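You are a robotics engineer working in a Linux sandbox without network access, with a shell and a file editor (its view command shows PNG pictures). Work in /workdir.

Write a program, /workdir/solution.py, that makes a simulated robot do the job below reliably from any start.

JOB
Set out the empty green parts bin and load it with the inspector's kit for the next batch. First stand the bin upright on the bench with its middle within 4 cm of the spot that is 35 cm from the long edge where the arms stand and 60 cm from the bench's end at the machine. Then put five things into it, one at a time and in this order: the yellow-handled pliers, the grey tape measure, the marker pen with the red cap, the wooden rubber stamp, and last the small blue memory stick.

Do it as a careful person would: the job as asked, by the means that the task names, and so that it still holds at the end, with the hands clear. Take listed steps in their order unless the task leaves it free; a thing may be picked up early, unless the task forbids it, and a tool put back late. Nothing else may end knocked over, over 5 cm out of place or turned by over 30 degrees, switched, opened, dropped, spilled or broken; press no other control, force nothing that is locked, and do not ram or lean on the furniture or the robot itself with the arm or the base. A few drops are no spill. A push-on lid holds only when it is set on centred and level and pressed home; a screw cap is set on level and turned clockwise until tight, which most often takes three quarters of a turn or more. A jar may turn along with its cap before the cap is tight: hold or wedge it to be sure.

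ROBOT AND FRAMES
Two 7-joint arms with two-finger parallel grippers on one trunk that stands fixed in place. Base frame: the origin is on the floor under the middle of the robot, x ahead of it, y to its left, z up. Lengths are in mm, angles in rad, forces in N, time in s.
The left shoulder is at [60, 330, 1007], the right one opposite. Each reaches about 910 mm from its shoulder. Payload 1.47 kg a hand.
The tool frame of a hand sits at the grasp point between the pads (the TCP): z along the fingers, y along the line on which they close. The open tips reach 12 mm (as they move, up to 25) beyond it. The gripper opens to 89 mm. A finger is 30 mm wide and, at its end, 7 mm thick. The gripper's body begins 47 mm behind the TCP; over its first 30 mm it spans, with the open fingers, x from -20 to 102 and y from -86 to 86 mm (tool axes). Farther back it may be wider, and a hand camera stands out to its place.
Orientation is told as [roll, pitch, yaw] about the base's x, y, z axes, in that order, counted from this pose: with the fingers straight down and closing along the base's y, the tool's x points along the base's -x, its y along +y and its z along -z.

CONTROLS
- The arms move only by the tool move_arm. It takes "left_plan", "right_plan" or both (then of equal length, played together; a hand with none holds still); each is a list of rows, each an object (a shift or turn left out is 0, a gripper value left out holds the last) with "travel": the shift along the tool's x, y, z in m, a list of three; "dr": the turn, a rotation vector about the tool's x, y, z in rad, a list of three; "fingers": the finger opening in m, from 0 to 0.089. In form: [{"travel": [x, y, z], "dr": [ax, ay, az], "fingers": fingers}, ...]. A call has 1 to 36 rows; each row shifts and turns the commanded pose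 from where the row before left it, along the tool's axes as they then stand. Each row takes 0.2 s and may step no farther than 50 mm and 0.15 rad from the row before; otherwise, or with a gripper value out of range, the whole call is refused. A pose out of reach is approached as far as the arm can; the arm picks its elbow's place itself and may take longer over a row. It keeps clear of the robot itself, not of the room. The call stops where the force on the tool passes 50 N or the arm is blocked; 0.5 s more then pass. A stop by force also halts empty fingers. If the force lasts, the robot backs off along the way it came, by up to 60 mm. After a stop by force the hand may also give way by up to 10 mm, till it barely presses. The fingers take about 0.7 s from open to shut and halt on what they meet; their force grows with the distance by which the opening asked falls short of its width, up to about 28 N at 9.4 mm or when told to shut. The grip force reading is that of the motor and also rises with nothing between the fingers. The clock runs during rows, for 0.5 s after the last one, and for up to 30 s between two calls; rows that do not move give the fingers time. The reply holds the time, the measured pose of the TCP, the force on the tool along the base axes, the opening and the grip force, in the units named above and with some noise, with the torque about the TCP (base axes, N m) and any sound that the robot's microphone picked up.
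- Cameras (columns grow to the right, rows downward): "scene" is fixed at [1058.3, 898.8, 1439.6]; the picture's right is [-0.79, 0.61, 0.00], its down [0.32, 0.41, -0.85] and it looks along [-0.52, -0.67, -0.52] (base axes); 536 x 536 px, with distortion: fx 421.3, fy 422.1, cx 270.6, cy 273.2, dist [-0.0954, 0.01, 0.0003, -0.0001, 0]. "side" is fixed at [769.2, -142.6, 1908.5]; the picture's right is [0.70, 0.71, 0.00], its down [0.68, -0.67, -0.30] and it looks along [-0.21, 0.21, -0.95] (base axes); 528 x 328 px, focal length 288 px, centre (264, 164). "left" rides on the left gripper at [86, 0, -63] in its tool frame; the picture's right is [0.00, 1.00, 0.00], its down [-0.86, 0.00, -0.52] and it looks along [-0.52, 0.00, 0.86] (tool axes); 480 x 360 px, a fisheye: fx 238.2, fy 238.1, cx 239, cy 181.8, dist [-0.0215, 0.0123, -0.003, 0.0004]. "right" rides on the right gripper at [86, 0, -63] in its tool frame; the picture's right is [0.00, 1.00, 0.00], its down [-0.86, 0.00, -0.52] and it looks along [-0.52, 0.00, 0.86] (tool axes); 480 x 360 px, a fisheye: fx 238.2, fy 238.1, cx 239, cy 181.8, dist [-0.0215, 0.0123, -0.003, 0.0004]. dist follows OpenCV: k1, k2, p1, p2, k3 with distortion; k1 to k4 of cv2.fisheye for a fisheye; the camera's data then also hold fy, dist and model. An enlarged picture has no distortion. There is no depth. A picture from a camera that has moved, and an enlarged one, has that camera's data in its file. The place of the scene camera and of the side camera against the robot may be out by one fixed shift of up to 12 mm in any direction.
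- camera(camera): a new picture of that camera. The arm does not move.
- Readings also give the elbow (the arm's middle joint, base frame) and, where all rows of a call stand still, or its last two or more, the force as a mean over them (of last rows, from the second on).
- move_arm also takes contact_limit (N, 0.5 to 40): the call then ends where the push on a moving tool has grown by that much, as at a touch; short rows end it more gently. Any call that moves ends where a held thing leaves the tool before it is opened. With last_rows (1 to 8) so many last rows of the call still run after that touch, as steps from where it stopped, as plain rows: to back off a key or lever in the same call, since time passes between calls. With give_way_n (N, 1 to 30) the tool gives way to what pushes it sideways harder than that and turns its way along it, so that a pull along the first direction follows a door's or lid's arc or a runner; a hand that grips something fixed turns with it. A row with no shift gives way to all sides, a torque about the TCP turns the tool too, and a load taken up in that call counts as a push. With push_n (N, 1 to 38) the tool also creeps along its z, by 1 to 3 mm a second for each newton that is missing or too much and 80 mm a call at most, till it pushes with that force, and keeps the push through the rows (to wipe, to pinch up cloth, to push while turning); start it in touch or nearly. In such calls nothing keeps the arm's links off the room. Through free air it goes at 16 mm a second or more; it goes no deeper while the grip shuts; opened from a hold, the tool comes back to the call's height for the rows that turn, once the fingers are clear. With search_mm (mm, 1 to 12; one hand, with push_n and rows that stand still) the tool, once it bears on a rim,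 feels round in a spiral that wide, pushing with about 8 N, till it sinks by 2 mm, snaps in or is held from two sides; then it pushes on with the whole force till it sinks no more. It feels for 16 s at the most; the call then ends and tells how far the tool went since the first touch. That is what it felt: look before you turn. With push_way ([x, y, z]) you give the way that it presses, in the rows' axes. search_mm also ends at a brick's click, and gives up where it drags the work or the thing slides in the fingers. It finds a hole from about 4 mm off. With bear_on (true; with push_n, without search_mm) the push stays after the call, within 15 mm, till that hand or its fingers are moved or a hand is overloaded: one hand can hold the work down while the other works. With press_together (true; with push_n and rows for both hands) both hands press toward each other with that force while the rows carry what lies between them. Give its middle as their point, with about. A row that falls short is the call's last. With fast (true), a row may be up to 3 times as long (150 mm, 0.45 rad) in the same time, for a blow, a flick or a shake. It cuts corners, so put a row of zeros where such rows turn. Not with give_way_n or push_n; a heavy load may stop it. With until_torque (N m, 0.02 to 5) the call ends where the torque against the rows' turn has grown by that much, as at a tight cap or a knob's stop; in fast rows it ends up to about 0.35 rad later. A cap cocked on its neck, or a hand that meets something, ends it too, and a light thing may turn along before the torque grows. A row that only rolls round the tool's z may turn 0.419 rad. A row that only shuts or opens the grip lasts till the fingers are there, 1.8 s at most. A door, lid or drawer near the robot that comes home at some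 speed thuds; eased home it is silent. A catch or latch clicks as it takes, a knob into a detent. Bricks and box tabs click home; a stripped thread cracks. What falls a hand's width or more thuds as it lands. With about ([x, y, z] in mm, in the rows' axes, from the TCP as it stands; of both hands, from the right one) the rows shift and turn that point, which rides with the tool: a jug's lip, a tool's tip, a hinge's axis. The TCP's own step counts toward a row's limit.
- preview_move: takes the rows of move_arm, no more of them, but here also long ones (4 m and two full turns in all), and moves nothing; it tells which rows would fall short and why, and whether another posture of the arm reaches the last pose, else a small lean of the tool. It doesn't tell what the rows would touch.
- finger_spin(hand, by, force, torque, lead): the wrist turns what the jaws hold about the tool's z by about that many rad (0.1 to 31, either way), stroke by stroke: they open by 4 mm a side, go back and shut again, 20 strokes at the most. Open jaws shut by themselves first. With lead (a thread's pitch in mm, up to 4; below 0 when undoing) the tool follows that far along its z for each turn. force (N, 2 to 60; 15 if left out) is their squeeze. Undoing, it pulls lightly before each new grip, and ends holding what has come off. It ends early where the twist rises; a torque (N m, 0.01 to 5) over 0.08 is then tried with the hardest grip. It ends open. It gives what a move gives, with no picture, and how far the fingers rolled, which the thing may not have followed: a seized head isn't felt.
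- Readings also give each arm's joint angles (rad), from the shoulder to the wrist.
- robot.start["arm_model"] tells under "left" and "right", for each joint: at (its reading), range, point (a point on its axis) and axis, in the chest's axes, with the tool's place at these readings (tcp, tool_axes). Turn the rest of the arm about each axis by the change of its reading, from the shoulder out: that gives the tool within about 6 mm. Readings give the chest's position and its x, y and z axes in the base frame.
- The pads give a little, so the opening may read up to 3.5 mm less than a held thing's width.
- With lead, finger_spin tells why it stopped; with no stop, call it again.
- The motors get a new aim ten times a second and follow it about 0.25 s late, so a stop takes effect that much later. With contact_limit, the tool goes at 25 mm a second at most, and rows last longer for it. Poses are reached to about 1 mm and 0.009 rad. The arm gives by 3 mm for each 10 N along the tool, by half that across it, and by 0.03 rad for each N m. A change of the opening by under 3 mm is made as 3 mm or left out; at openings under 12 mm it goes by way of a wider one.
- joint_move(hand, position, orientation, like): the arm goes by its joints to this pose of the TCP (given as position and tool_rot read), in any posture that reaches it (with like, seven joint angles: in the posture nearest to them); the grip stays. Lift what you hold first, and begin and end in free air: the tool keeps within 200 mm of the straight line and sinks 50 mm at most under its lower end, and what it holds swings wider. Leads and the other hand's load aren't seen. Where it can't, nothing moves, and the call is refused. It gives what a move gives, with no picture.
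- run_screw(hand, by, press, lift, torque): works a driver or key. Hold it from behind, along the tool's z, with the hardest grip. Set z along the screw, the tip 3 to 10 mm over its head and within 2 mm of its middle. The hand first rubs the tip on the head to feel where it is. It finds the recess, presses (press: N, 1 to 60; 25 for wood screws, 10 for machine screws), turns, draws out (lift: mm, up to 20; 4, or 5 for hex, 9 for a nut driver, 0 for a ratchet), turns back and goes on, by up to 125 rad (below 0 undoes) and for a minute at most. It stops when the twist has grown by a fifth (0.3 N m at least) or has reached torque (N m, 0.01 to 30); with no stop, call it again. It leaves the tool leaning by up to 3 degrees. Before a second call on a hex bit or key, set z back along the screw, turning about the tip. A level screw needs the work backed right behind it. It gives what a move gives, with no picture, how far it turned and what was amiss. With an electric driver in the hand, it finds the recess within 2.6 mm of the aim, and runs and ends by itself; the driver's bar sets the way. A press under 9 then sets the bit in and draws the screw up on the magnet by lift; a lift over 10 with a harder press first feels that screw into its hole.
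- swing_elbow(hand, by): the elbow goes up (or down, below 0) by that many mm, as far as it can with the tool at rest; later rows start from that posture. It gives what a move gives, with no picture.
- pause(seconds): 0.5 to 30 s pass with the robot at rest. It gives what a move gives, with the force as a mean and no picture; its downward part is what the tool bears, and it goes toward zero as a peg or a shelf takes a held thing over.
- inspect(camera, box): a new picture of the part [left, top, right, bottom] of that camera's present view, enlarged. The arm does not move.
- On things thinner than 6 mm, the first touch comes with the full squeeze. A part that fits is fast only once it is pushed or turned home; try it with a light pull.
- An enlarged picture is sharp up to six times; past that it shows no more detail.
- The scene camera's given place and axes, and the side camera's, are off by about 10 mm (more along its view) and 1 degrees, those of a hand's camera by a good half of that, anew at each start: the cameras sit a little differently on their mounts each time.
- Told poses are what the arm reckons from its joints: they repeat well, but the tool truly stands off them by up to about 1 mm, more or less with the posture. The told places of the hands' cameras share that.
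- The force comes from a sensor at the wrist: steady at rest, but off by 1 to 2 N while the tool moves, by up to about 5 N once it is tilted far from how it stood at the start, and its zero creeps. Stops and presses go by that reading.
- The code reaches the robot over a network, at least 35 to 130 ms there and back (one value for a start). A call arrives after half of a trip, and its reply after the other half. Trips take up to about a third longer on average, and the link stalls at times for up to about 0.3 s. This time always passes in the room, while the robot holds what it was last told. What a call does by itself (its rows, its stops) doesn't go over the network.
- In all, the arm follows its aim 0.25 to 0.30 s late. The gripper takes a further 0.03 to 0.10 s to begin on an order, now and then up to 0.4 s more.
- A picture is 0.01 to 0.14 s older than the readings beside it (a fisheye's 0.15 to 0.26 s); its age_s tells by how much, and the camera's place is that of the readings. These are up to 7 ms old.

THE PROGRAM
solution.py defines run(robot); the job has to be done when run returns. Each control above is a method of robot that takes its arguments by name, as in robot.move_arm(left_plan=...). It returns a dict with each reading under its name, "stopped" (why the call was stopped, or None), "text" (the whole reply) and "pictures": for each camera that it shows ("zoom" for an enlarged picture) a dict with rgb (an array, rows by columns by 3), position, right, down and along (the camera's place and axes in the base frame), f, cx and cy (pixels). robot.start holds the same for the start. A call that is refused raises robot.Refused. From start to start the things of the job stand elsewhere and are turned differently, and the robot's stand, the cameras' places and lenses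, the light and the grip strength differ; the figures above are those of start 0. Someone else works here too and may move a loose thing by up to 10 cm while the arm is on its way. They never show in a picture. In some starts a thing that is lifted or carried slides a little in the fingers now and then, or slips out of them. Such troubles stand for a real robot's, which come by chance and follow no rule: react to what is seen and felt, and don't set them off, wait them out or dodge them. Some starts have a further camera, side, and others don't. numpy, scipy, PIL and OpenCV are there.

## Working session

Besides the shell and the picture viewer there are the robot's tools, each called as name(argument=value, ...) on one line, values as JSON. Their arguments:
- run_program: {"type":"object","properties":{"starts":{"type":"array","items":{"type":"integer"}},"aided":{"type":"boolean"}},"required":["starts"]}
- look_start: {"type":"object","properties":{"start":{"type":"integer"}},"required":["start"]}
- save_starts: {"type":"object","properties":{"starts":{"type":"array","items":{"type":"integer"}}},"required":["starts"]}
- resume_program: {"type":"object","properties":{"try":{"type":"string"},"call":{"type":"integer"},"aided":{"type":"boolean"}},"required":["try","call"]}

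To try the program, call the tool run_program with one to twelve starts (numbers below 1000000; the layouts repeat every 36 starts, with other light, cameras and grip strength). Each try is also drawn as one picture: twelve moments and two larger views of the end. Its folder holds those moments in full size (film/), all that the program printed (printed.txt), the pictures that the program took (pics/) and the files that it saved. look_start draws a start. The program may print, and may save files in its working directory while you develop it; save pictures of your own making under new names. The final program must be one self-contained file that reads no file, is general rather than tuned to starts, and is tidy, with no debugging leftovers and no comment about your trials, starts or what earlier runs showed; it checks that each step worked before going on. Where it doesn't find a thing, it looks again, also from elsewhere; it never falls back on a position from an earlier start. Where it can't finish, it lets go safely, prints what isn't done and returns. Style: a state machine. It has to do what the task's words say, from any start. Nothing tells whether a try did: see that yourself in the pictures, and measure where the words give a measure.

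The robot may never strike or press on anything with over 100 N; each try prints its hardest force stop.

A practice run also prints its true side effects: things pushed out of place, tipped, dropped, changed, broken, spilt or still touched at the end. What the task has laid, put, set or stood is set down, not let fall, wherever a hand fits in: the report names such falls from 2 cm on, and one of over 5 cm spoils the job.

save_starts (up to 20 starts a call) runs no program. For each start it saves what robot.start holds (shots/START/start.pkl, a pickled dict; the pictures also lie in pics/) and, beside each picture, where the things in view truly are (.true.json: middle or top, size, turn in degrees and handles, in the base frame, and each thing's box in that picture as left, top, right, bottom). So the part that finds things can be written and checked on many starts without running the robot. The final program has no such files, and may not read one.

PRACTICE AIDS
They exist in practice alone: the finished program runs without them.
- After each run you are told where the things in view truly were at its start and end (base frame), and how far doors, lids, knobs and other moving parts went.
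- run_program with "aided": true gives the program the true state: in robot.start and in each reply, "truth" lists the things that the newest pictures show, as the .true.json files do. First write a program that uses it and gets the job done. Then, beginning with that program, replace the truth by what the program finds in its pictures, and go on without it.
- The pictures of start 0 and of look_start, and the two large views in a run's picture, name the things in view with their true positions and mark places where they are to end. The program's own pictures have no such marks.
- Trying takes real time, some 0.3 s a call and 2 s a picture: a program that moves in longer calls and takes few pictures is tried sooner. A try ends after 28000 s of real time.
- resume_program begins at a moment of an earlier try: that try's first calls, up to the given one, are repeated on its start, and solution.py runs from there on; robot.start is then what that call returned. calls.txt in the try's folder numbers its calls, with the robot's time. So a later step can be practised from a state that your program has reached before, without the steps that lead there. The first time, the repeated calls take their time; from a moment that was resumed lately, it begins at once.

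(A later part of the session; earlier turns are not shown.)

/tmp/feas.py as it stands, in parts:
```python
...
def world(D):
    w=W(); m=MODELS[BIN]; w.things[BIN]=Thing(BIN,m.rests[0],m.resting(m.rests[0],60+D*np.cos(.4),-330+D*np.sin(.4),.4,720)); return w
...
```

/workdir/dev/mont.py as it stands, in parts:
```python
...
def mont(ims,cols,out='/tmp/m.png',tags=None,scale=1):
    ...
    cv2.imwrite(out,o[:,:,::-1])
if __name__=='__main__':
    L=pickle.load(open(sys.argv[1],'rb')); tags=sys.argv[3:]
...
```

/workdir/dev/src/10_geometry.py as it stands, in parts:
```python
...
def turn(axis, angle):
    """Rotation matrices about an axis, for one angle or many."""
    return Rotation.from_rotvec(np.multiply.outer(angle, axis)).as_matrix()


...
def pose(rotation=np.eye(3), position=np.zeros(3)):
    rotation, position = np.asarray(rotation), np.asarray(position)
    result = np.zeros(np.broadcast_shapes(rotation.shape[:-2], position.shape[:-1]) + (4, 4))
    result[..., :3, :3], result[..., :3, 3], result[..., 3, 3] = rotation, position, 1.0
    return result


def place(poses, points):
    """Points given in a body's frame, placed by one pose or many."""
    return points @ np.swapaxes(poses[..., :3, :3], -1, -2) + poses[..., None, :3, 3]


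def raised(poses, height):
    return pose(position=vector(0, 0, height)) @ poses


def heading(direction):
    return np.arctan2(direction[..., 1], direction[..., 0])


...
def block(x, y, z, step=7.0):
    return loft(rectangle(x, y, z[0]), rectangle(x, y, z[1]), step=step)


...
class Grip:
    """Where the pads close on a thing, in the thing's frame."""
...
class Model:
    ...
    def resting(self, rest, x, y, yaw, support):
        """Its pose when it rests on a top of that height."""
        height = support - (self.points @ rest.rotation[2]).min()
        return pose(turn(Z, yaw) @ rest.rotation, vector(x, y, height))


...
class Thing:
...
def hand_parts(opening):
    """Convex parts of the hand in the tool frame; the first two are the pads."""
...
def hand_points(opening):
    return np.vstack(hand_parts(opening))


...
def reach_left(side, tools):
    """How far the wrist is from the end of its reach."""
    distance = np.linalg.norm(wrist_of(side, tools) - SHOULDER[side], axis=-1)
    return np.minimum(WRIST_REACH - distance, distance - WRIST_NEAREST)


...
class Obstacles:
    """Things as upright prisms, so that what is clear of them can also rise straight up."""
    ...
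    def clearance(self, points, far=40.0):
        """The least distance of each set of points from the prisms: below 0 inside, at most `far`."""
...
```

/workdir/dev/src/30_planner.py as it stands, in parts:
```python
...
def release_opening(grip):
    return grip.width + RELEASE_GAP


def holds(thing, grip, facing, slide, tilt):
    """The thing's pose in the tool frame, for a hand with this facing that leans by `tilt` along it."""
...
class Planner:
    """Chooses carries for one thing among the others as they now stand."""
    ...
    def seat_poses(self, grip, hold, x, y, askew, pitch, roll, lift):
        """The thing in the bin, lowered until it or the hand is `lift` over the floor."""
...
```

View /tmp/m850.png

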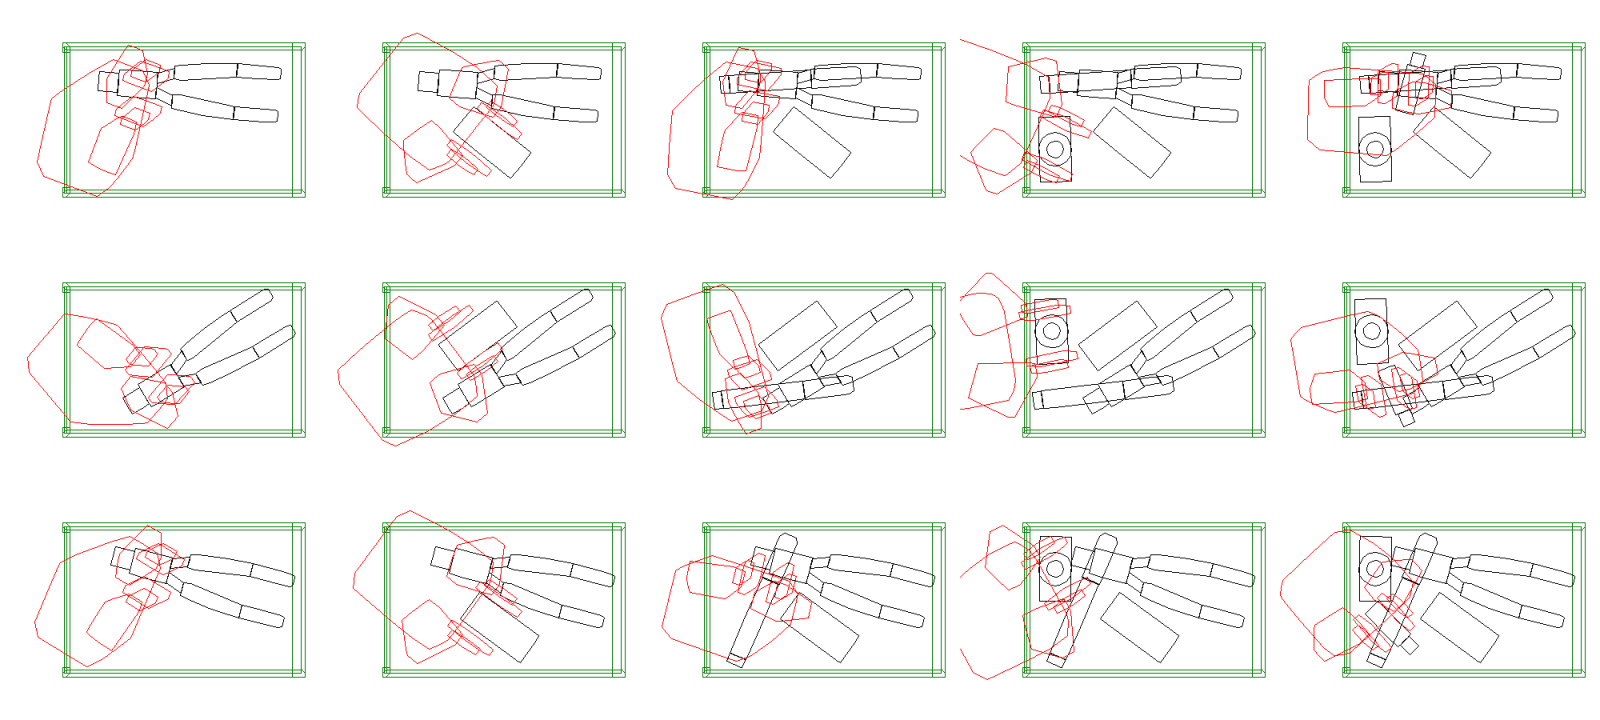

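```bash
cd /workdir; cat > /tmp/joint.py <<'E'
import sys,time,pickle
sys.path.insert(0,'/tmp'); from feas import *
sys.path.insert(0,'dev'); from mont import mont
GG={PLIERS:Grip((49,0,0),Y,25,2,3),TAPE:Grip((0,0,5),Y,32,38,14),PEN:Grip((0,0,0),Y,17,2,40),STAMP:Grip((0,0,24),Y,32,51,0,True),STICK:Grip((-6,0,0),Y,18,1.5,14)}
FC={PLIERS:0,TAPE:np.pi,PEN:np.pi,STAMP:np.pi,STICK:np.pi}
AS={PLIERS:(.3,.45),TAPE:(.08,.08),PEN:(.45,.5),STAMP:(.1,.1),STICK:(.8,.6)}
PW={PLIERS:(25,10),TAPE:(150,150),PEN:(12,4),STAMP:(100,100),STICK:(3,4)}
lo=[];hi=[]
for n in KIT:
    g=GG[n];sw=2.5 if g.round else 1e-3
    b=np.array([(FC[n]-sw,FC[n]+sw),(-g.slide-1e-3,g.slide+1e-3),(-.2,.9),(-100,80),(-55,55),(-1.6,1.6),(-AS[n][0],AS[n][0]),(-AS[n][1],AS[n][1]),(0,20 if n in(PEN,STICK) else 1e-3)]); lo+=list(b[:,0]);hi+=list(b[:,1])
lo=np.array(lo+[-.6]);hi=np.array(hi+[.6])
w=world(800); m=MODELS[BIN]; w.things[BIN]=Thing(BIN,m.rests[0],m.resting(m.rests[0],0,0,0,720))
parts=w.things[BIN].parts[:-1]
thick=[block((-116.5,116.5),(71,300),(720,845)),block((-116.5,116.5),(-300,-71),(720,845))]
WALL=Obstacles(parts+thick)
TH={n:Thing(n,MODELS[n].rests[0],MODELS[n].resting(MODELS[n].rests[0],0,0,0,723)) for n in KIT}
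PL={n:Planner(w,TH[n]) for n in KIT}; LOC={n:Obstacles(TH[n].parts) for n in KIT}
def sf(v,least,ample): return 4*np.maximum((ample-v)/(ample-least),0)**2
def ev(S,D,detail=False):
    tot=0;fr={};info={}
    BW=pose(turn(Z,.4+S[:,-1]),np.array([60+D*np.cos(.4),-330+D*np.sin(.4),0]))
    for i,n in enumerate(KIT):
        s=S[:,9*i:9*i+9].T;g=GG[n];m=MODELS[n];h=holds(TH[n],g,*s[:3]);poses,gap=PL[n].seat_poses(g,h,*s[3:]);tools=poses@np.linalg.inv(h)
        hand=place(tools,hand_points(release_opening(g)));load=place(poses,m.points);tw=BW@tools
        reach=np.minimum(reach_left('right',tw),reach_left('right',raised(tw,100))+4)
        hc=WALL.clearance(hand,14.); ins=(BIN_FOOT-BIN_WALL-np.abs(load[...,:2])).min((-1,-2))
        c=sf(reach,0,12)+sf(hc,0,10)+sf(ins,1,8)+sf(-gap,-14,-3)+PW[n][0]*s[6]**2+PW[n][1]*s[7]**2+1.0*(s[1]/max(g.slide,1))**2+1.0*s[2]**2
        sup=s[8]+0.;ho=lo_=np.full(len(S),14.)
        for a,inv in fr.items():
            f=lambda P:P@np.swapaxes(inv[:,:3,:3],1,2)+inv[:,None,:3,3]
            h_=LOC[a].clearance(f(hand),14.);l_=LOC[a].clearance(f(load),25.)
            if n in(PEN,STICK) and a in(PLIERS,PEN): c=c+sf(h_,-4,0)+sf(l_,-4,0); sup=np.minimum(sup,l_)
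            else: c=c+sf(h_,0,12)+sf(l_,0,9); ho=np.minimum(ho,h_);lo_=np.minimum(lo_,l_)
        c=c+sf(-sup,-14,0)+0.05*s[8]
        fr[n]=np.linalg.inv(pose(turn(Z,heading(poses[:,:3,0])),poses[:,:3,3]*(1,1,0))); tot=tot+c
        info[n]=dict(c=c[0],reach=reach[0],wall=hc[0],ins=ins[0],hand=ho[0],load=lo_[0],sup=sup[0],tool=tools[0],fr=fr[n][0])
    return info if detail else tot
def cma(f,x,sig,gens,rng,lam=40):
    N=len(x);mu=lam//2;wt=np.log(mu+.5)-np.log(np.arange(1,mu+1));wt/=wt.sum();me=1/(wt**2).sum()
    cc=4/(N+4);cs=(me+2)/(N+me+5);c1=2/((N+1.3)**2+me)*3;cm=min(1-c1,3*2*(me-2+1/me)/((N+2)**2+me));ds=1+cs
    pc=np.zeros(N);ps=np.zeros(N);C=np.eye(N);best=(1e9,x)
    for g in range(gens):
        d,B=np.linalg.eigh(C);d=np.sqrt(np.maximum(d,1e-12));z=rng.normal(size=(lam,N));y=(z*d)@B.T;Xs=x+sig*y;Xc=np.clip(Xs,0,1)
        v=f(Xc)+50*((Xs-Xc)**2).sum(1);o=np.argsort(v)[:mu]
        if v[o[0]]<best[0]:best=(v[o[0]],Xc[o[0]])
        yw=wt@y[o];x=x+sig*yw;ps=(1-cs)*ps+np.sqrt(cs*(2-cs)*me)*(B@(wt@z[o]));pc=(1-cc)*pc+np.sqrt(cc*(2-cc)*me)*yw
        C=(1-c1-cm)*C+c1*np.outer(pc,pc)+cm*(y[o].T*wt)@y[o];sig*=np.exp(cs/ds*(np.linalg.norm(ps)/np.sqrt(N)-1))
    return best
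def draw(info,upto):
    im=np.full((300,400,3),255,np.uint8)
    f=lambda P:cv2.convexHull((P[:,:2]*(1.3,-1.3)+(230,150)).astype(np.int32))
    for p in parts: cv2.polylines(im,[f(p)],True,(0,120,0),1)
    for n in KIT[:upto+1]:
        for p in TH[n].parts: cv2.polylines(im,[f(place(np.linalg.inv(info[n]['fr']),p))],True,(0,0,0),1)
    for p in hand_parts(release_opening(GG[n]))[:7]: cv2.polylines(im,[f(place(info[n]['tool'],p))],True,(255,0,0),1)
    return im
def show(v,S,D):
    info=ev(S[None],D,True); print('total %.1f heading %.2f'%(v,S[-1]))
    for i,n in enumerate(KIT): print('  ',n[:6],np.round(S[9*i:9*i+9],2).tolist(),' '.join(f'{k} {x:.1f}' for k,x in info[n].items() if k not in('tool','fr')))
    return [draw(info,i) for i in range(5)]
A=[0,0,.6,5,30,-.08,.15,.4,0, 3.14,-4,.64,-11,-22,-.68,0,0,0, 3.14,-30,.6,-32,36,.07,.2,.4,14, 4.27,0,.7,-84,-28,-.43,0,0,0, 3.14,-7,.6,-50,33,1.2,.4,-.3,12, 0]
Bq=[0,0,.6,18,1,.5,.15,-.3,0, 3.14,-12,.7,-25,23,.64,0,0,0, 3.14,-30,.54,-39,-31,.12,.2,-.4,14, 1.68,0,.8,-86,27,.15,0,0,0, 3.14,-9,.7,-63,-33,-1.1,.4,.3,12, 0]
Cq=[0,0,.6,13,21,-.23,.2,.4,0, 3.14,12,.3,-71,-13,.97,0,0,0, 3.14,0,.44,40,0,-.65,-.2,.4,14, 2.79,0,.5,-16,-27,-1,0,0,0, 3.14,-4,.8,-7,30,.88,.4,-.17,11, 0]
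if __name__=='__main__':
    D=848;seed=int(sys.argv[1]);rng=np.random.default_rng(seed);out=[];t0=time.time()
    while time.time()-t0<470:
        x=(np.array([A,Bq,Cq][len(out)%3])-lo)/(hi-lo);sg=rng.choice([.04,.08,.13]);x[-1]=rng.uniform(.1,.9)
        v,x=cma(lambda U:ev(lo+U*(hi-lo),D),np.clip(x,0,1),sg,330,rng);out.append((v,lo+x*(hi-lo)));print(len(out)%3,sg,round(v,1),flush=True)
    pickle.dump(out,open(f'/tmp/joint{seed}.pkl','wb'))
E
export OMP_NUM_THREADS=1 OPENBLAS_NUM_THREADS=1; python3 /tmp/joint.py 0 > /tmp/o1 & python3 /tmp/joint.py 1 > /tmp/o2; wait; cat /tmp/o1 /tmp/o2 | paste -s
cat > /tmp/js.py <<'E'
import sys;sys.path.insert(0,'/tmp');from joint import *
import glob
out=sorted([o for f in glob.glob('/tmp/joint*.pkl') for o in pickle.load(open(f,'rb'))],key=lambda o:o[0]);ims=[]
for v,S in out[:4]: ims+=show(v,S,848)
mont(ims,5,scale=.8)
E
python3 /tmp/js.py
```

```text
1 0.13 12.0	2 0.08 12.3	0 0.13 22.0	1 0.13 17.0	2 0.04 12.2	0 0.04 17.0	1 0.04 12.8	2 0.04 13.1	0 0.08 18.3	1 0.13 12.6	2 0.13 12.2	0 0.04 16.1	1 0.08 13.5	2 0.08 12.4	0 0.04 16.5	1 0.13 12.2	2 0.08 13.1	0 0.08 19.8	1 0.08 12.0	2 0.13 12.1	0 0.13 18.3	1 0.13 12.0	2 0.13 16.8	0 0.13 25.5	1 0.13 12.8	2 0.08 18.0	0 0.04 16.1	1 0.13 12.1	2 0.08 12.1	0 0.08 17.4	1 0.08 12.8	2 0.04 12.1	0 0.13 25.6	1 0.13 13.1	2 0.08 12.3	0 0.04 16.1	1 0.13 12.7	2 0.04 12.3	0 0.13 18.4	1 0.04 12.3	2 0.13 12.9	0 0.08 15.7	1 0.04 12.5	2 0.13 12.3	0 0.13 16.4	1 0.13 18.4	2 0.08 12.3	0 0.04 16.0	1 0.04 12.7	2 0.08 12.3	0 0.08 15.1	1 0.13 12.6	2 0.08 12.5	1 0.08 12.7	2 0.08 11.9	0 0.04 15.7	1 0.08 12.1	2 0.13 12.3	0 0.08 15.7	1 0.08 12.7	2 0.08 12.6	0 0.13 12.2	1 0.04 12.3	2 0.13 12.6	0 0.13 18.1	1 0.08 12.8	2 0.08 12.3	0 0.08 15.8	1 0.08 13.5	2 0.08 13.1	0 0.13 19.1	1 0.04 13.1	2 0.04 12.2	0 0.04 15.8	1 0.08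 14.0	2 0.04 13.1	0 0.08 23.1	1 0.08 12.9	2 0.08 12.2	0 0.08 19.3	1 0.04 13.2	2 0.13 12.2	0 0.08 18.3	1 0.08 12.9	2 0.13 13.0	0 0.04 15.9	1 0.08 12.9	2 0.08 11.9	0 0.08 16.5	1 0.04 13.0	2 0.08 12.1	0 0.04 15.3	1 0.08 12.2	2 0.13 12.5	0 0.04 19.9	1 0.13 12.4	2 0.08 12.2	0 0.08 16.3	1 0.08 12.0	2 0.13 12.9	0 0.13 16.0	1 0.13 12.5	2 0.04 12.6	0 0.08 19.1	1 0.08 13.8	2 0.04 12.7	0 0.08 15.5
total 11.9 heading -0.04
   pliers [-0.0, -0.36, 0.61, 4.21, -24.22, 0.08, 0.22, -0.45, 0.0] c 4.1 reach 11.9 wall 6.4 ins 16.7 hand 14.0 load 14.0 sup 0.0
   tape m [3.14, -11.03, 0.64, -10.5, 26.8, 0.61, -0.02, -0.0, 0.0] c 2.0 reach 11.2 wall 5.2 ins 7.4 hand 14.0 load 8.3 sup 0.0
   marker [3.14, -20.09, 0.44, -36.71, -25.67, 0.33, 0.23, -0.49, 15.77] c 3.0 reach 11.5 wall 8.4 ins 8.0 hand 11.8 load 8.6 sup 0.9
   rubber [2.08, 0.0, 0.73, -82.77, 22.41, 0.37, -0.01, 0.02, 0.0] c 1.0 reach 96.4 wall 6.9 ins 8.1 hand 11.1 load 10.6 sup 0.0
   memory [3.14, -2.44, 0.74, -58.89, -29.53, -0.9, 0.32, 0.11, 14.25] c 1.8 reach 11.4 wall 8.3 ins 12.2 hand 11.7 load 8.7 sup -0.1
total 11.9 heading -0.06
   pliers [-0.0, -0.5, 0.65, 3.48, -28.4, -0.01, 0.22, -0.44, 0.0] c 4.2 reach 11.3 wall 6.1 ins 14.0 hand 14.0 load 14.0 sup 0.0
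   tape m [3.14, -10.3, 0.64, -9.94, 26.59, 0.63, -0.02, -0.02, 0.0] c 1.8 reach 11.1 wall 5.6 ins 7.5 hand 14.0 load 8.8 sup 0.0
   marker [3.14, -18.44, 0.45, -36.8, -26.41, 0.32, 0.23, -0.49, 16.39] c 3.0 reach 11.6 wall 8.4 ins 7.8 hand 10.9 load 8.8 sup 1.5
   rubber [2.0, 0.0, 0.74, -83.13, 22.11, 0.37, 0.01, 0.03, 0.0] c 1.0 reach 96.8 wall 6.9 ins 9.6 hand 11.3 load 8.6 sup 0.0
   memory [3.14, -3.9, 0.78, -57.32, -29.89, -0.88, 0.34, 0.11, 13.49] c 1.8 reach 11.8 wall 9.0 ins 12.2 hand 11.3 load 9.1 sup -0.2
total 12.0 heading 0.07
   pliers [0.0, -0.43, 0.65, 1.26, 29.97, 0.03, 0.22, 0.44, 0.0] c 4.2 reach 11.8 wall 6.1 ins 10.7 hand 14.0 load 14.0 sup 0.0
   tape m [3.14, -6.83, 0.68, -7.88, -26.17, -0.63, -0.01, 0.02, 0.0] c 2.1 reach 10.1 wall 4.6 ins 8.3 hand 14.0 load 8.0 sup 0.0
   marker [3.14, -19.0, 0.46, -35.08, 26.55, -0.33, 0.23, 0.5, 15.81] c 3.0 reach 11.5 wall 8.2 ins 9.6 hand 11.7 load 8.2 sup 0.9
   rubber [4.3, 0.0, 0.71, -80.85, -23.62, -0.4, -0.03, -0.02, 0.0] c 1.0 reach 95.4 wall 7.3 ins 11.4 hand 11.2 load 9.0 sup 0.0
   memory [3.14, -4.81, 0.69, -56.63, 28.28, 0.87, 0.28, -0.12, 14.97] c 1.7 reach 12.3 wall 8.7 ins 13.6 hand 11.6 load 9.1 sup 0.0
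total 12.0 heading 0.07
   pliers [-0.0, 0.43, 0.68, -1.76, 30.25, 0.03, 0.27, 0.44, 0.0] c 4.4 reach 11.2 wall 7.9 ins 10.1 hand 14.0 load 14.0 sup 0.0
   tape m [3.14, -10.69, 0.66, -9.69, -26.86, -0.64, 0.01, 0.02, 0.0] c 1.9 reach 10.4 wall 5.7 ins 7.7 hand 14.0 load 8.5 sup 0.0
   marker [3.14, -18.38, 0.45, -35.99, 26.97, -0.33, 0.23, 0.5, 16.01] c 3.0 reach 11.3 wall 8.1 ins 8.7 hand 11.1 load 9.6 sup 1.1
   rubber [4.31, -0.0, 0.71, -81.57, -22.92, -0.38, -0.03, -0.02, 0.0] c 1.0 reach 96.9 wall 7.1 ins 12.0 hand 11.1 load 8.2 sup 0.0
   memory [3.14, -2.0, 0.7, -58.43, 27.2, 0.87, 0.28, -0.11, 15.73] c 1.7 reach 11.9 wall 8.7 ins 14.6 hand 11.2 load 9.1 sup 0.0
```

View /tmp/m.png

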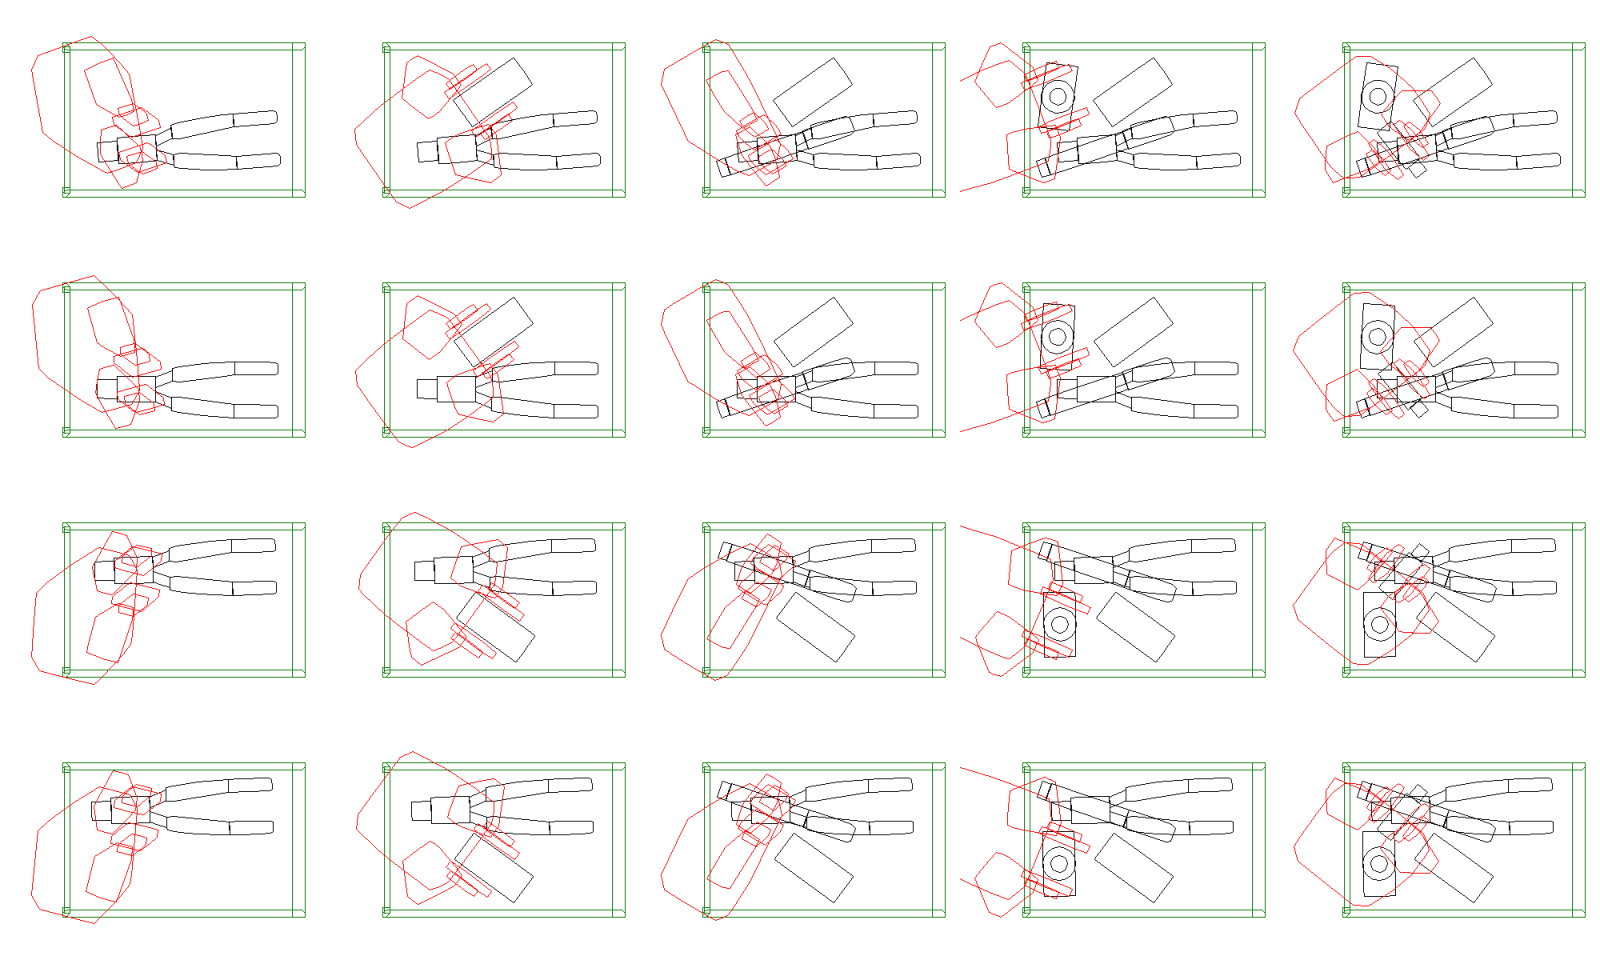

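```bash
cd /workdir; ls; ls dev dev/src runs; cat dev/src/10_geometry.py
```

```text
dev
pics
runs
shots
solution.py
start0
dev:
cam.py
e1.py
e2.py
e3.py
e4.py
expl_common.py
kin.py
mont.py
src

dev/src:
10_geometry.py
30_planner.py

runs:
003_start0
004_start0
005_start0
006_start0
"""Stand the green parts bin on its spot and load it with the inspector's kit.

The hand cameras measure the bench and fit shape models to the things. A planner picks, for each
carry, a grip and a place that are in reach and clear, by way of a rest on the bench where one
carry can't do it. A state machine runs the carries and checks each of them.
Lengths are in mm, angles in rad, and poses are 4 x 4 matrices in the base frame.
"""
from dataclasses import dataclass, field
from enum import Enum, auto
from functools import lru_cache
from itertools import product

import cv2
import numpy as np
from scipy.ndimage import map_coordinates, maximum_filter1d
from scipy.optimize import least_squares
from scipy.spatial.transform import Rotation

# ---------------------------------------------------------------- the job

BIN, PLIERS, TAPE, PEN, STAMP, STICK = (
    "parts bin", "pliers", "tape measure", "marker pen", "rubber stamp", "memory stick")
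KIT = (PLIERS, TAPE, PEN, STAMP, STICK)
SPOT_FROM_EDGE, SPOT_FROM_END, SPOT_TOLERANCE = 350.0, 600.0, 40.0

# ---------------------------------------------------------------- poses

X, Y, Z = np.eye(3)
FINGERS_DOWN = np.diag([1.0, -1.0, -1.0])  # tool x ahead
TOLD_ZERO = np.diag([-1.0, 1.0, -1.0])  # the tool's axes at a told orientation of zero


def unit(v):
    return v / np.linalg.norm(v, axis=-1, keepdims=True)


def wrap(angle):
    return (angle + np.pi) % (2 * np.pi) - np.pi


def turn(axis, angle):
    """Rotation matrices about an axis, for one angle or many."""
    return Rotation.from_rotvec(np.multiply.outer(angle, axis)).as_matrix()


def vector(x, y, z):
    return np.stack(np.broadcast_arrays(x, y, z), -1).astype(float)


def pose(rotation=np.eye(3), position=np.zeros(3)):
    rotation, position = np.asarray(rotation), np.asarray(position)
    result = np.zeros(np.broadcast_shapes(rotation.shape[:-2], position.shape[:-1]) + (4, 4))
    result[..., :3, :3], result[..., :3, 3], result[..., 3, 3] = rotation, position, 1.0
    return result


def place(poses, points):
    """Points given in a body's frame, placed by one pose or many."""
    return points @ np.swapaxes(poses[..., :3, :3], -1, -2) + poses[..., None, :3, 3]


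def raised(poses, height):
    return pose(position=vector(0, 0, height)) @ poses


def heading(direction):
    return np.arctan2(direction[..., 1], direction[..., 0])


def level(angle):
    """The level direction with this heading."""
    return vector(np.cos(angle), np.sin(angle), 0)


# ---------------------------------------------------------------- shapes

def outline(corners, step=7.0, closed=True):
    """Points along the lines that join the corners."""
    corners = np.asarray(corners, float)
    ends = np.roll(corners, -1, 0) if closed else corners[1:]
    lines = [np.linspace(a, b, int(np.linalg.norm(b - a) / step) + 2) for a, b in zip(corners, ends)]
    return np.unique(np.vstack(lines).round(2), axis=0)


def loft(*rings, step=7.0):
    """Points on the edges of the solid that runs through these rings of corners."""
    lines = [outline(ring, step) for ring in rings]
    lines += [outline(line, step, closed=False) for line in zip(*rings)]
    return np.unique(np.vstack(lines), axis=0)


def rectangle(x, y, z):
    return [(x[0], y[0], z), (x[1], y[0], z), (x[1], y[1], z), (x[0], y[1], z)]


def block(x, y, z, step=7.0):
    return loft(rectangle(x, y, z[0]), rectangle(x, y, z[1]), step=step)


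def ring(axis, centre, radius, count=12):
    """Corners of a circle about the x or z axis."""
    return turn(axis, np.arange(count) * 2 * np.pi / count) @ (Y * radius) + centre


def rod(*sections):
    """A round body along x; each section is (x, y, radius)."""
    return loft(*[ring(X, (x, y, 0), radius) for x, y, radius in sections], step=12.0)


def lathed(*sections):
    """A round body along z; each section is (z, radius)."""
    return loft(*[ring(Z, (0, 0, z), radius, 16) for z, radius in sections], step=12.0)


def mirrored(points):
    return points * (1, -1, 1)


@dataclass(frozen=True)
class Grip:
    """Where the pads close on a thing, in the thing's frame."""
    point: tuple
    axis: tuple  # the line on which the fingers close
    width: float
    low: float  # height of the pads' lowest corner over the support
    slide: float  # how far the grip may shift along the thing
    round: bool = False  # any level closing line will do


@dataclass
class Rest:
    """One way in which a thing lies on a level top."""
    rotation: np.ndarray
    grips: tuple
    steady: bool = True  # it settles this way even when set down askew


@dataclass
class Model:
    """A thing's convex parts, each with the colour that it is known by, and how it is handled."""
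    colour: str
    coloured: list
    plain: list
    rests: list
    weight: float  # N
    points: np.ndarray = field(init=False)

    def __post_init__(self):
        self.points = np.vstack(self.coloured + self.plain)

    def resting(self, rest, x, y, yaw, support):
        """Its pose when it rests on a top of that height."""
        height = support - (self.points @ rest.rotation[2]).min()
        return pose(turn(Z, yaw) @ rest.rotation, vector(x, y, height))


# The bin's x runs from its low front to its back.
BIN_HALF, BIN_FOOT, BIN_WALL = np.array([116.5, 74.0]), np.array([113.0, 70.5]), 3.0
BIN_HEIGHT, BIN_LIP, BIN_MOUTH = 125.0, 67.0, 65.0


def bin_model():
    (a, b), (foot_a, foot_b), top, wall = BIN_HALF, BIN_FOOT, BIN_HEIGHT / 2, BIN_WALL
    lip_a = foot_a + (a - foot_a) * BIN_LIP / BIN_HEIGHT

    def slab(x_foot, y_foot, x_top, y_top, z_top=top):
        return loft(rectangle(x_foot, y_foot, -top), rectangle(x_top, y_top, z_top), step=12.0)

    side = slab((-foot_a, foot_a), (foot_b - wall, foot_b), (-a, a), (b - wall, b))
    post = slab((-foot_a, wall - foot_a), (BIN_MOUTH, foot_b), (-a, wall - a), (BIN_MOUTH, b))
    back = slab((foot_a - wall, foot_a), (-foot_b, foot_b), (a - 12, a), (-b, b))
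    lip = slab((-foot_a, wall - foot_a), (-foot_b, foot_b), (-lip_a, wall - lip_a), (-foot_b, foot_b),
               BIN_LIP - top)
    floor = slab((-foot_a, foot_a), (-foot_b, foot_b), (-foot_a, foot_a), (-foot_b, foot_b), wall - top)
    grips = tuple(Grip((0, sign * (b - 2), top), Y, wall, 92, 35) for sign in (1, -1))
    parts = [side, mirrored(side), post, mirrored(post), back, lip, floor]
    return Model("green", parts, [], [Rest(np.eye(3), grips)], 3.3)


def pliers_model():
    tail = rod((-87, 20.5, 4.5), (-84, 20.5, 6.0), (-45, 20.5, 6.3))
    neck = rod((-45, 20.5, 6.3), (-15, 18, 7.0), (8, 14.5, 7.4), (15, 14, 6.3))
    shank = rod((15, 13, 5), (31, 7, 5))
    head = block((31, 68), (-12.5, 12.5), (-7.5, 7.5))
    nose = block((68, 87), (-9, 9), (-6, 6))
    grips = (Grip((49, 0, 0), Y, 25, 2, 3),)
    return Model("yellow", [tail, neck, mirrored(tail), mirrored(neck)],
                 [shank, mirrored(shank), head, nose], [Rest(np.eye(3), grips)], 2.1)


def tape_model():
    arc = np.linspace(0, np.pi, 13)
    profile = [(34 * np.cos(a), 33.5 * np.sin(a)) for a in arc] + [(-35.5, -30), (-33, -33.5), (33, -33.5), (35.5, -30)]
    case = loft(*[[(x, y, z) for x, z in profile] for y in (-15.5, 15.5)], step=10.0)
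    standing = Rest(np.eye(3), (Grip((0, 0, 5), Y, 33, 26, 8), Grip((0, 0, -8), X, 71, 8, 2)), steady=False)
    lying = Rest(turn(X, np.pi / 2), (Grip((0, 0, 0), Z, 67, 8, 3), Grip((0, 0, -5), X, 70, 8, 3)))
    return Model("dark", [case], [], [standing, lying], 2.0)


def pen_model():
    cap = rod((20, 0, 9), (63, 0, 9), (67.5, 0, 6.5))
    end = rod((-67.5, 0, 8), (-59, 0, 8.3))
    barrel = rod((-59, 0, 8.5), (20, 0, 8.5))
    return Model("red", [cap, end], [barrel], [Rest(np.eye(3), (Grip((0, 0, 0), Y, 17, 2, 28),))], 0.3)


def stamp_model():
    foot = block((-31, 31), (-15, 15), (-39, -19))
    neck = lathed((-19, 8), (-2, 7))
    knob = lathed((-2, 7), (8, 10), (17, 14.5), (25, 16), (32, 13.5), (37, 8), (39, 2))
    standing = Rest(np.eye(3), (Grip((0, 0, 24), Y, 32, 48, 0, round=True),), steady=False)
    by_knob = Grip((0, 0, 22), X, 32, 3, 2)
    on_side = Rest(turn(X, np.pi / 2), (Grip((24, 0, -29), Z, 20, 6, 3), Grip((-24, 0, -29), Z, 20, 6, 3), by_knob))
    on_end = Rest(turn(Y, np.radians(109)), (Grip((0, 0, -25), Y, 30, 12, 4),))
    return Model("wood", [foot, neck, knob], [], [standing, on_side, on_end], 0.5)


def stick_model():
    body = block((-29, 16), (-8.7, 8.7), (-4.5, 4.5))
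    plug = block((16, 29), (-6, 6), (-2.3, 2.3))
    flat = Rest(np.eye(3), (Grip((-6, 0, 0), Y, 18, 1.5, 7), Grip((0, 0, 0), X, 58, 1.5, 1)))
    return Model("blue", [body], [plug], [flat], 0.1)


MODELS = {BIN: bin_model(), PLIERS: pliers_model(), TAPE: tape_model(), PEN: pen_model(),
          STAMP: stamp_model(), STICK: stick_model()}


@dataclass
class Thing:
    name: str
    rest: Rest
    pose: np.ndarray

    @property
    def model(self):
        return MODELS[self.name]

    @property
    def centre(self):
        return self.pose[:3, 3]

    @property
    def yaw(self):
        return heading(self.pose[:3, :3] @ self.rest.rotation[0])

    @property
    def points(self):
        return place(self.pose, self.model.points)

    @property
    def parts(self):
        return [place(self.pose, part) for part in self.model.coloured + self.model.plain]

    def at(self, new_pose):
        return Thing(self.name, self.rest, new_pose)


# ---------------------------------------------------------------- the arms

SHOULDER = {"left": np.array([60.0, 330.0, 1007.0]), "right": np.array([60.0, -330.0, 1007.0])}
WRIST_BACK, WRIST_OFFSET, WRIST_REACH, WRIST_NEAREST, WRIST_RADIUS = 247.0, 76.0, 647.0, 290.0, 55.0
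SPIN_LIMIT = 2.85
FULL_OPEN, PAD_HALF, PAD_LENGTH = 89.0, 15.5, 40.0
CAMERA_PLACE, CAMERA_LEAN = np.array([86.0, 0.0, -63.0]), 0.542


def link_angle(opening):
    return np.arcsin((opening / 2 - 9) / 55)


def tip_depth(opening):
    """How far the finger tips reach beyond the TCP."""
    return 55 * np.cos(link_angle(opening)) - 29.6


@lru_cache(maxsize=None)
def hand_parts(opening):
    """Convex parts of the hand in the tool frame; the first two are the pads."""
    half, tip, angle = opening / 2, tip_depth(opening), link_angle(opening)

    def knuckle(radius, lead):
        return 35 + radius * np.sin(angle + lead), -91 + radius * np.cos(angle + lead)

    def section(z, x, y):
        return [(sx * a, sy * b, z) for sx, sy, order in ((1, 1, 1), (-1, 1, -1), (-1, -1, 1), (1, -1, -1))
                for a, b in ((x, y - 12), (x - 9, y))[::order]]

    pad = block((-PAD_HALF, PAD_HALF), (half, half + 7), (tip - PAD_LENGTH, tip), 10.0)
    backing = block((-8, 8), (half + 7, half + 14), (tip - PAD_LENGTH, tip - 8), 10.0)
    side_view = [(half + 4, tip - 42), (half + 17, tip - 42), knuckle(60, 0.1), knuckle(56.5, 0.49), (45, -85), (14, -70)]
    linkage = loft(*[[(x, y, z) for y, z in side_view] for x in (-8, 8)], step=9.0)
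    body = loft(section(-47, 22, 46), section(-55, 25, 52), section(-100, 31, 51), section(-147, 38, 46), step=10.0)
    flange = loft(ring(Z, (0, 0, -150), 40, 10), ring(Z, (0, 0, -290), 42, 10), step=30.0)
    camera = block((75, 109), (-12, 12), (-98, -65), 12.0)
    bracket = outline([(35, 0, -118), (80, 0, -88), (35, 0, -125)], 12.0)
    back_box = block((-57, -34), (-16, 16), (-119, -82), 10.0)
    return [pad, mirrored(pad), backing, mirrored(backing), linkage, mirrored(linkage), body, flange,
            camera, bracket, back_box]


@lru_cache(maxsize=None)
def hand_points(opening):
    return np.vstack(hand_parts(opening))


def wrist_of(side, tools):
    """Where the wrist joint stands when the arm reaches out for these tool poses."""
    along = tools[..., :3, 2]
    back = tools[..., :3, 3] - WRIST_BACK * along
    out = back - SHOULDER[side]
    return back - WRIST_OFFSET * unit(out - along * (out * along).sum(-1, keepdims=True))


def reach_left(side, tools):
    """How far the wrist is from the end of its reach."""
    distance = np.linalg.norm(wrist_of(side, tools) - SHOULDER[side], axis=-1)
    return np.minimum(WRIST_REACH - distance, distance - WRIST_NEAREST)


def lean_and_spin(side, tools):
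    """The tool's lean from straight down (a rotation vector) and its spin from 'camera outward'."""
    along = tools[..., :3, 2]
    axis = np.cross(-Z, along)
    sine = np.linalg.norm(axis, axis=-1, keepdims=True) + 1e-9
    lean = axis / sine * np.arctan2(sine, -along[..., 2:])
    upright = np.swapaxes(Rotation.from_rotvec(lean).as_matrix(), -1, -2) @ tools[..., :3, :3]
    return lean, wrap(heading(upright[..., 0]) - heading(tools[..., :3, 3] - SHOULDER[side]))


def tool_pose(side, position, lean, spin):
    yaw = heading(position - SHOULDER[side]) + spin
    return pose(Rotation.from_rotvec(lean).as_matrix() @ turn(Z, yaw) @ FINGERS_DOWN, position)


def within_reach(side, tools):
    """The poses, drawn in toward the shoulder where they are out of reach."""
    for _ in range(4):
        out = wrist_of(side, tools) - SHOULDER[side]
        excess = np.maximum(np.linalg.norm(out, axis=-1, keepdims=True) - WRIST_REACH + 2, 0)
        tools = pose(position=-excess * unit(out * (1, 1, 0))) @ tools
    return tools


class Obstacles:
    """Things as upright prisms, so that what is clear of them can also rise straight up."""

    def __init__(self, parts):
        rows = []
        for part in parts:
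            (x, y), (length, width), angle = cv2.minAreaRect(part[:, :2].astype(np.float32))
            rows.append((x, y, np.cos(np.radians(angle)), np.sin(np.radians(angle)), length / 2, width / 2, part[:, 2].max()))
        self.prisms = np.array(rows, np.float32).reshape(-1, 7)

    def clearance(self, points, far=40.0):
        """The least distance of each set of points from the prisms: below 0 inside, at most `far`."""
        x, y, z = (np.ascontiguousarray(points[..., i], np.float32) for i in range(3))
        least = np.full(x.shape[:-1], far)
        lowest = z.reshape(-1, z.shape[-1]).min(0)
        for cx, cy, cos, sin, length, width, top in self.prisms:
            low = lowest < top + far
            span = np.hypot(length, width) + far
            if not low.any() or cx + span < x.min() or cx - span > x.max() or cy + span < y.min() or cy - span > y.max():
                continue
            dx, dy = x[..., low] - cx, y[..., low] - cy
            a, b, c = np.abs(dx * cos + dy * sin) - length, np.abs(dy * cos - dx * sin) - width, z[..., low] - top
            outside = np.sqrt(np.maximum(a, 0) ** 2 + np.maximum(b, 0) ** 2 + np.maximum(c, 0) ** 2)
            least = np.minimum(least, (outside + np.minimum(np.maximum(np.maximum(a, b), c), 0)).min(-1))
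        return least
```

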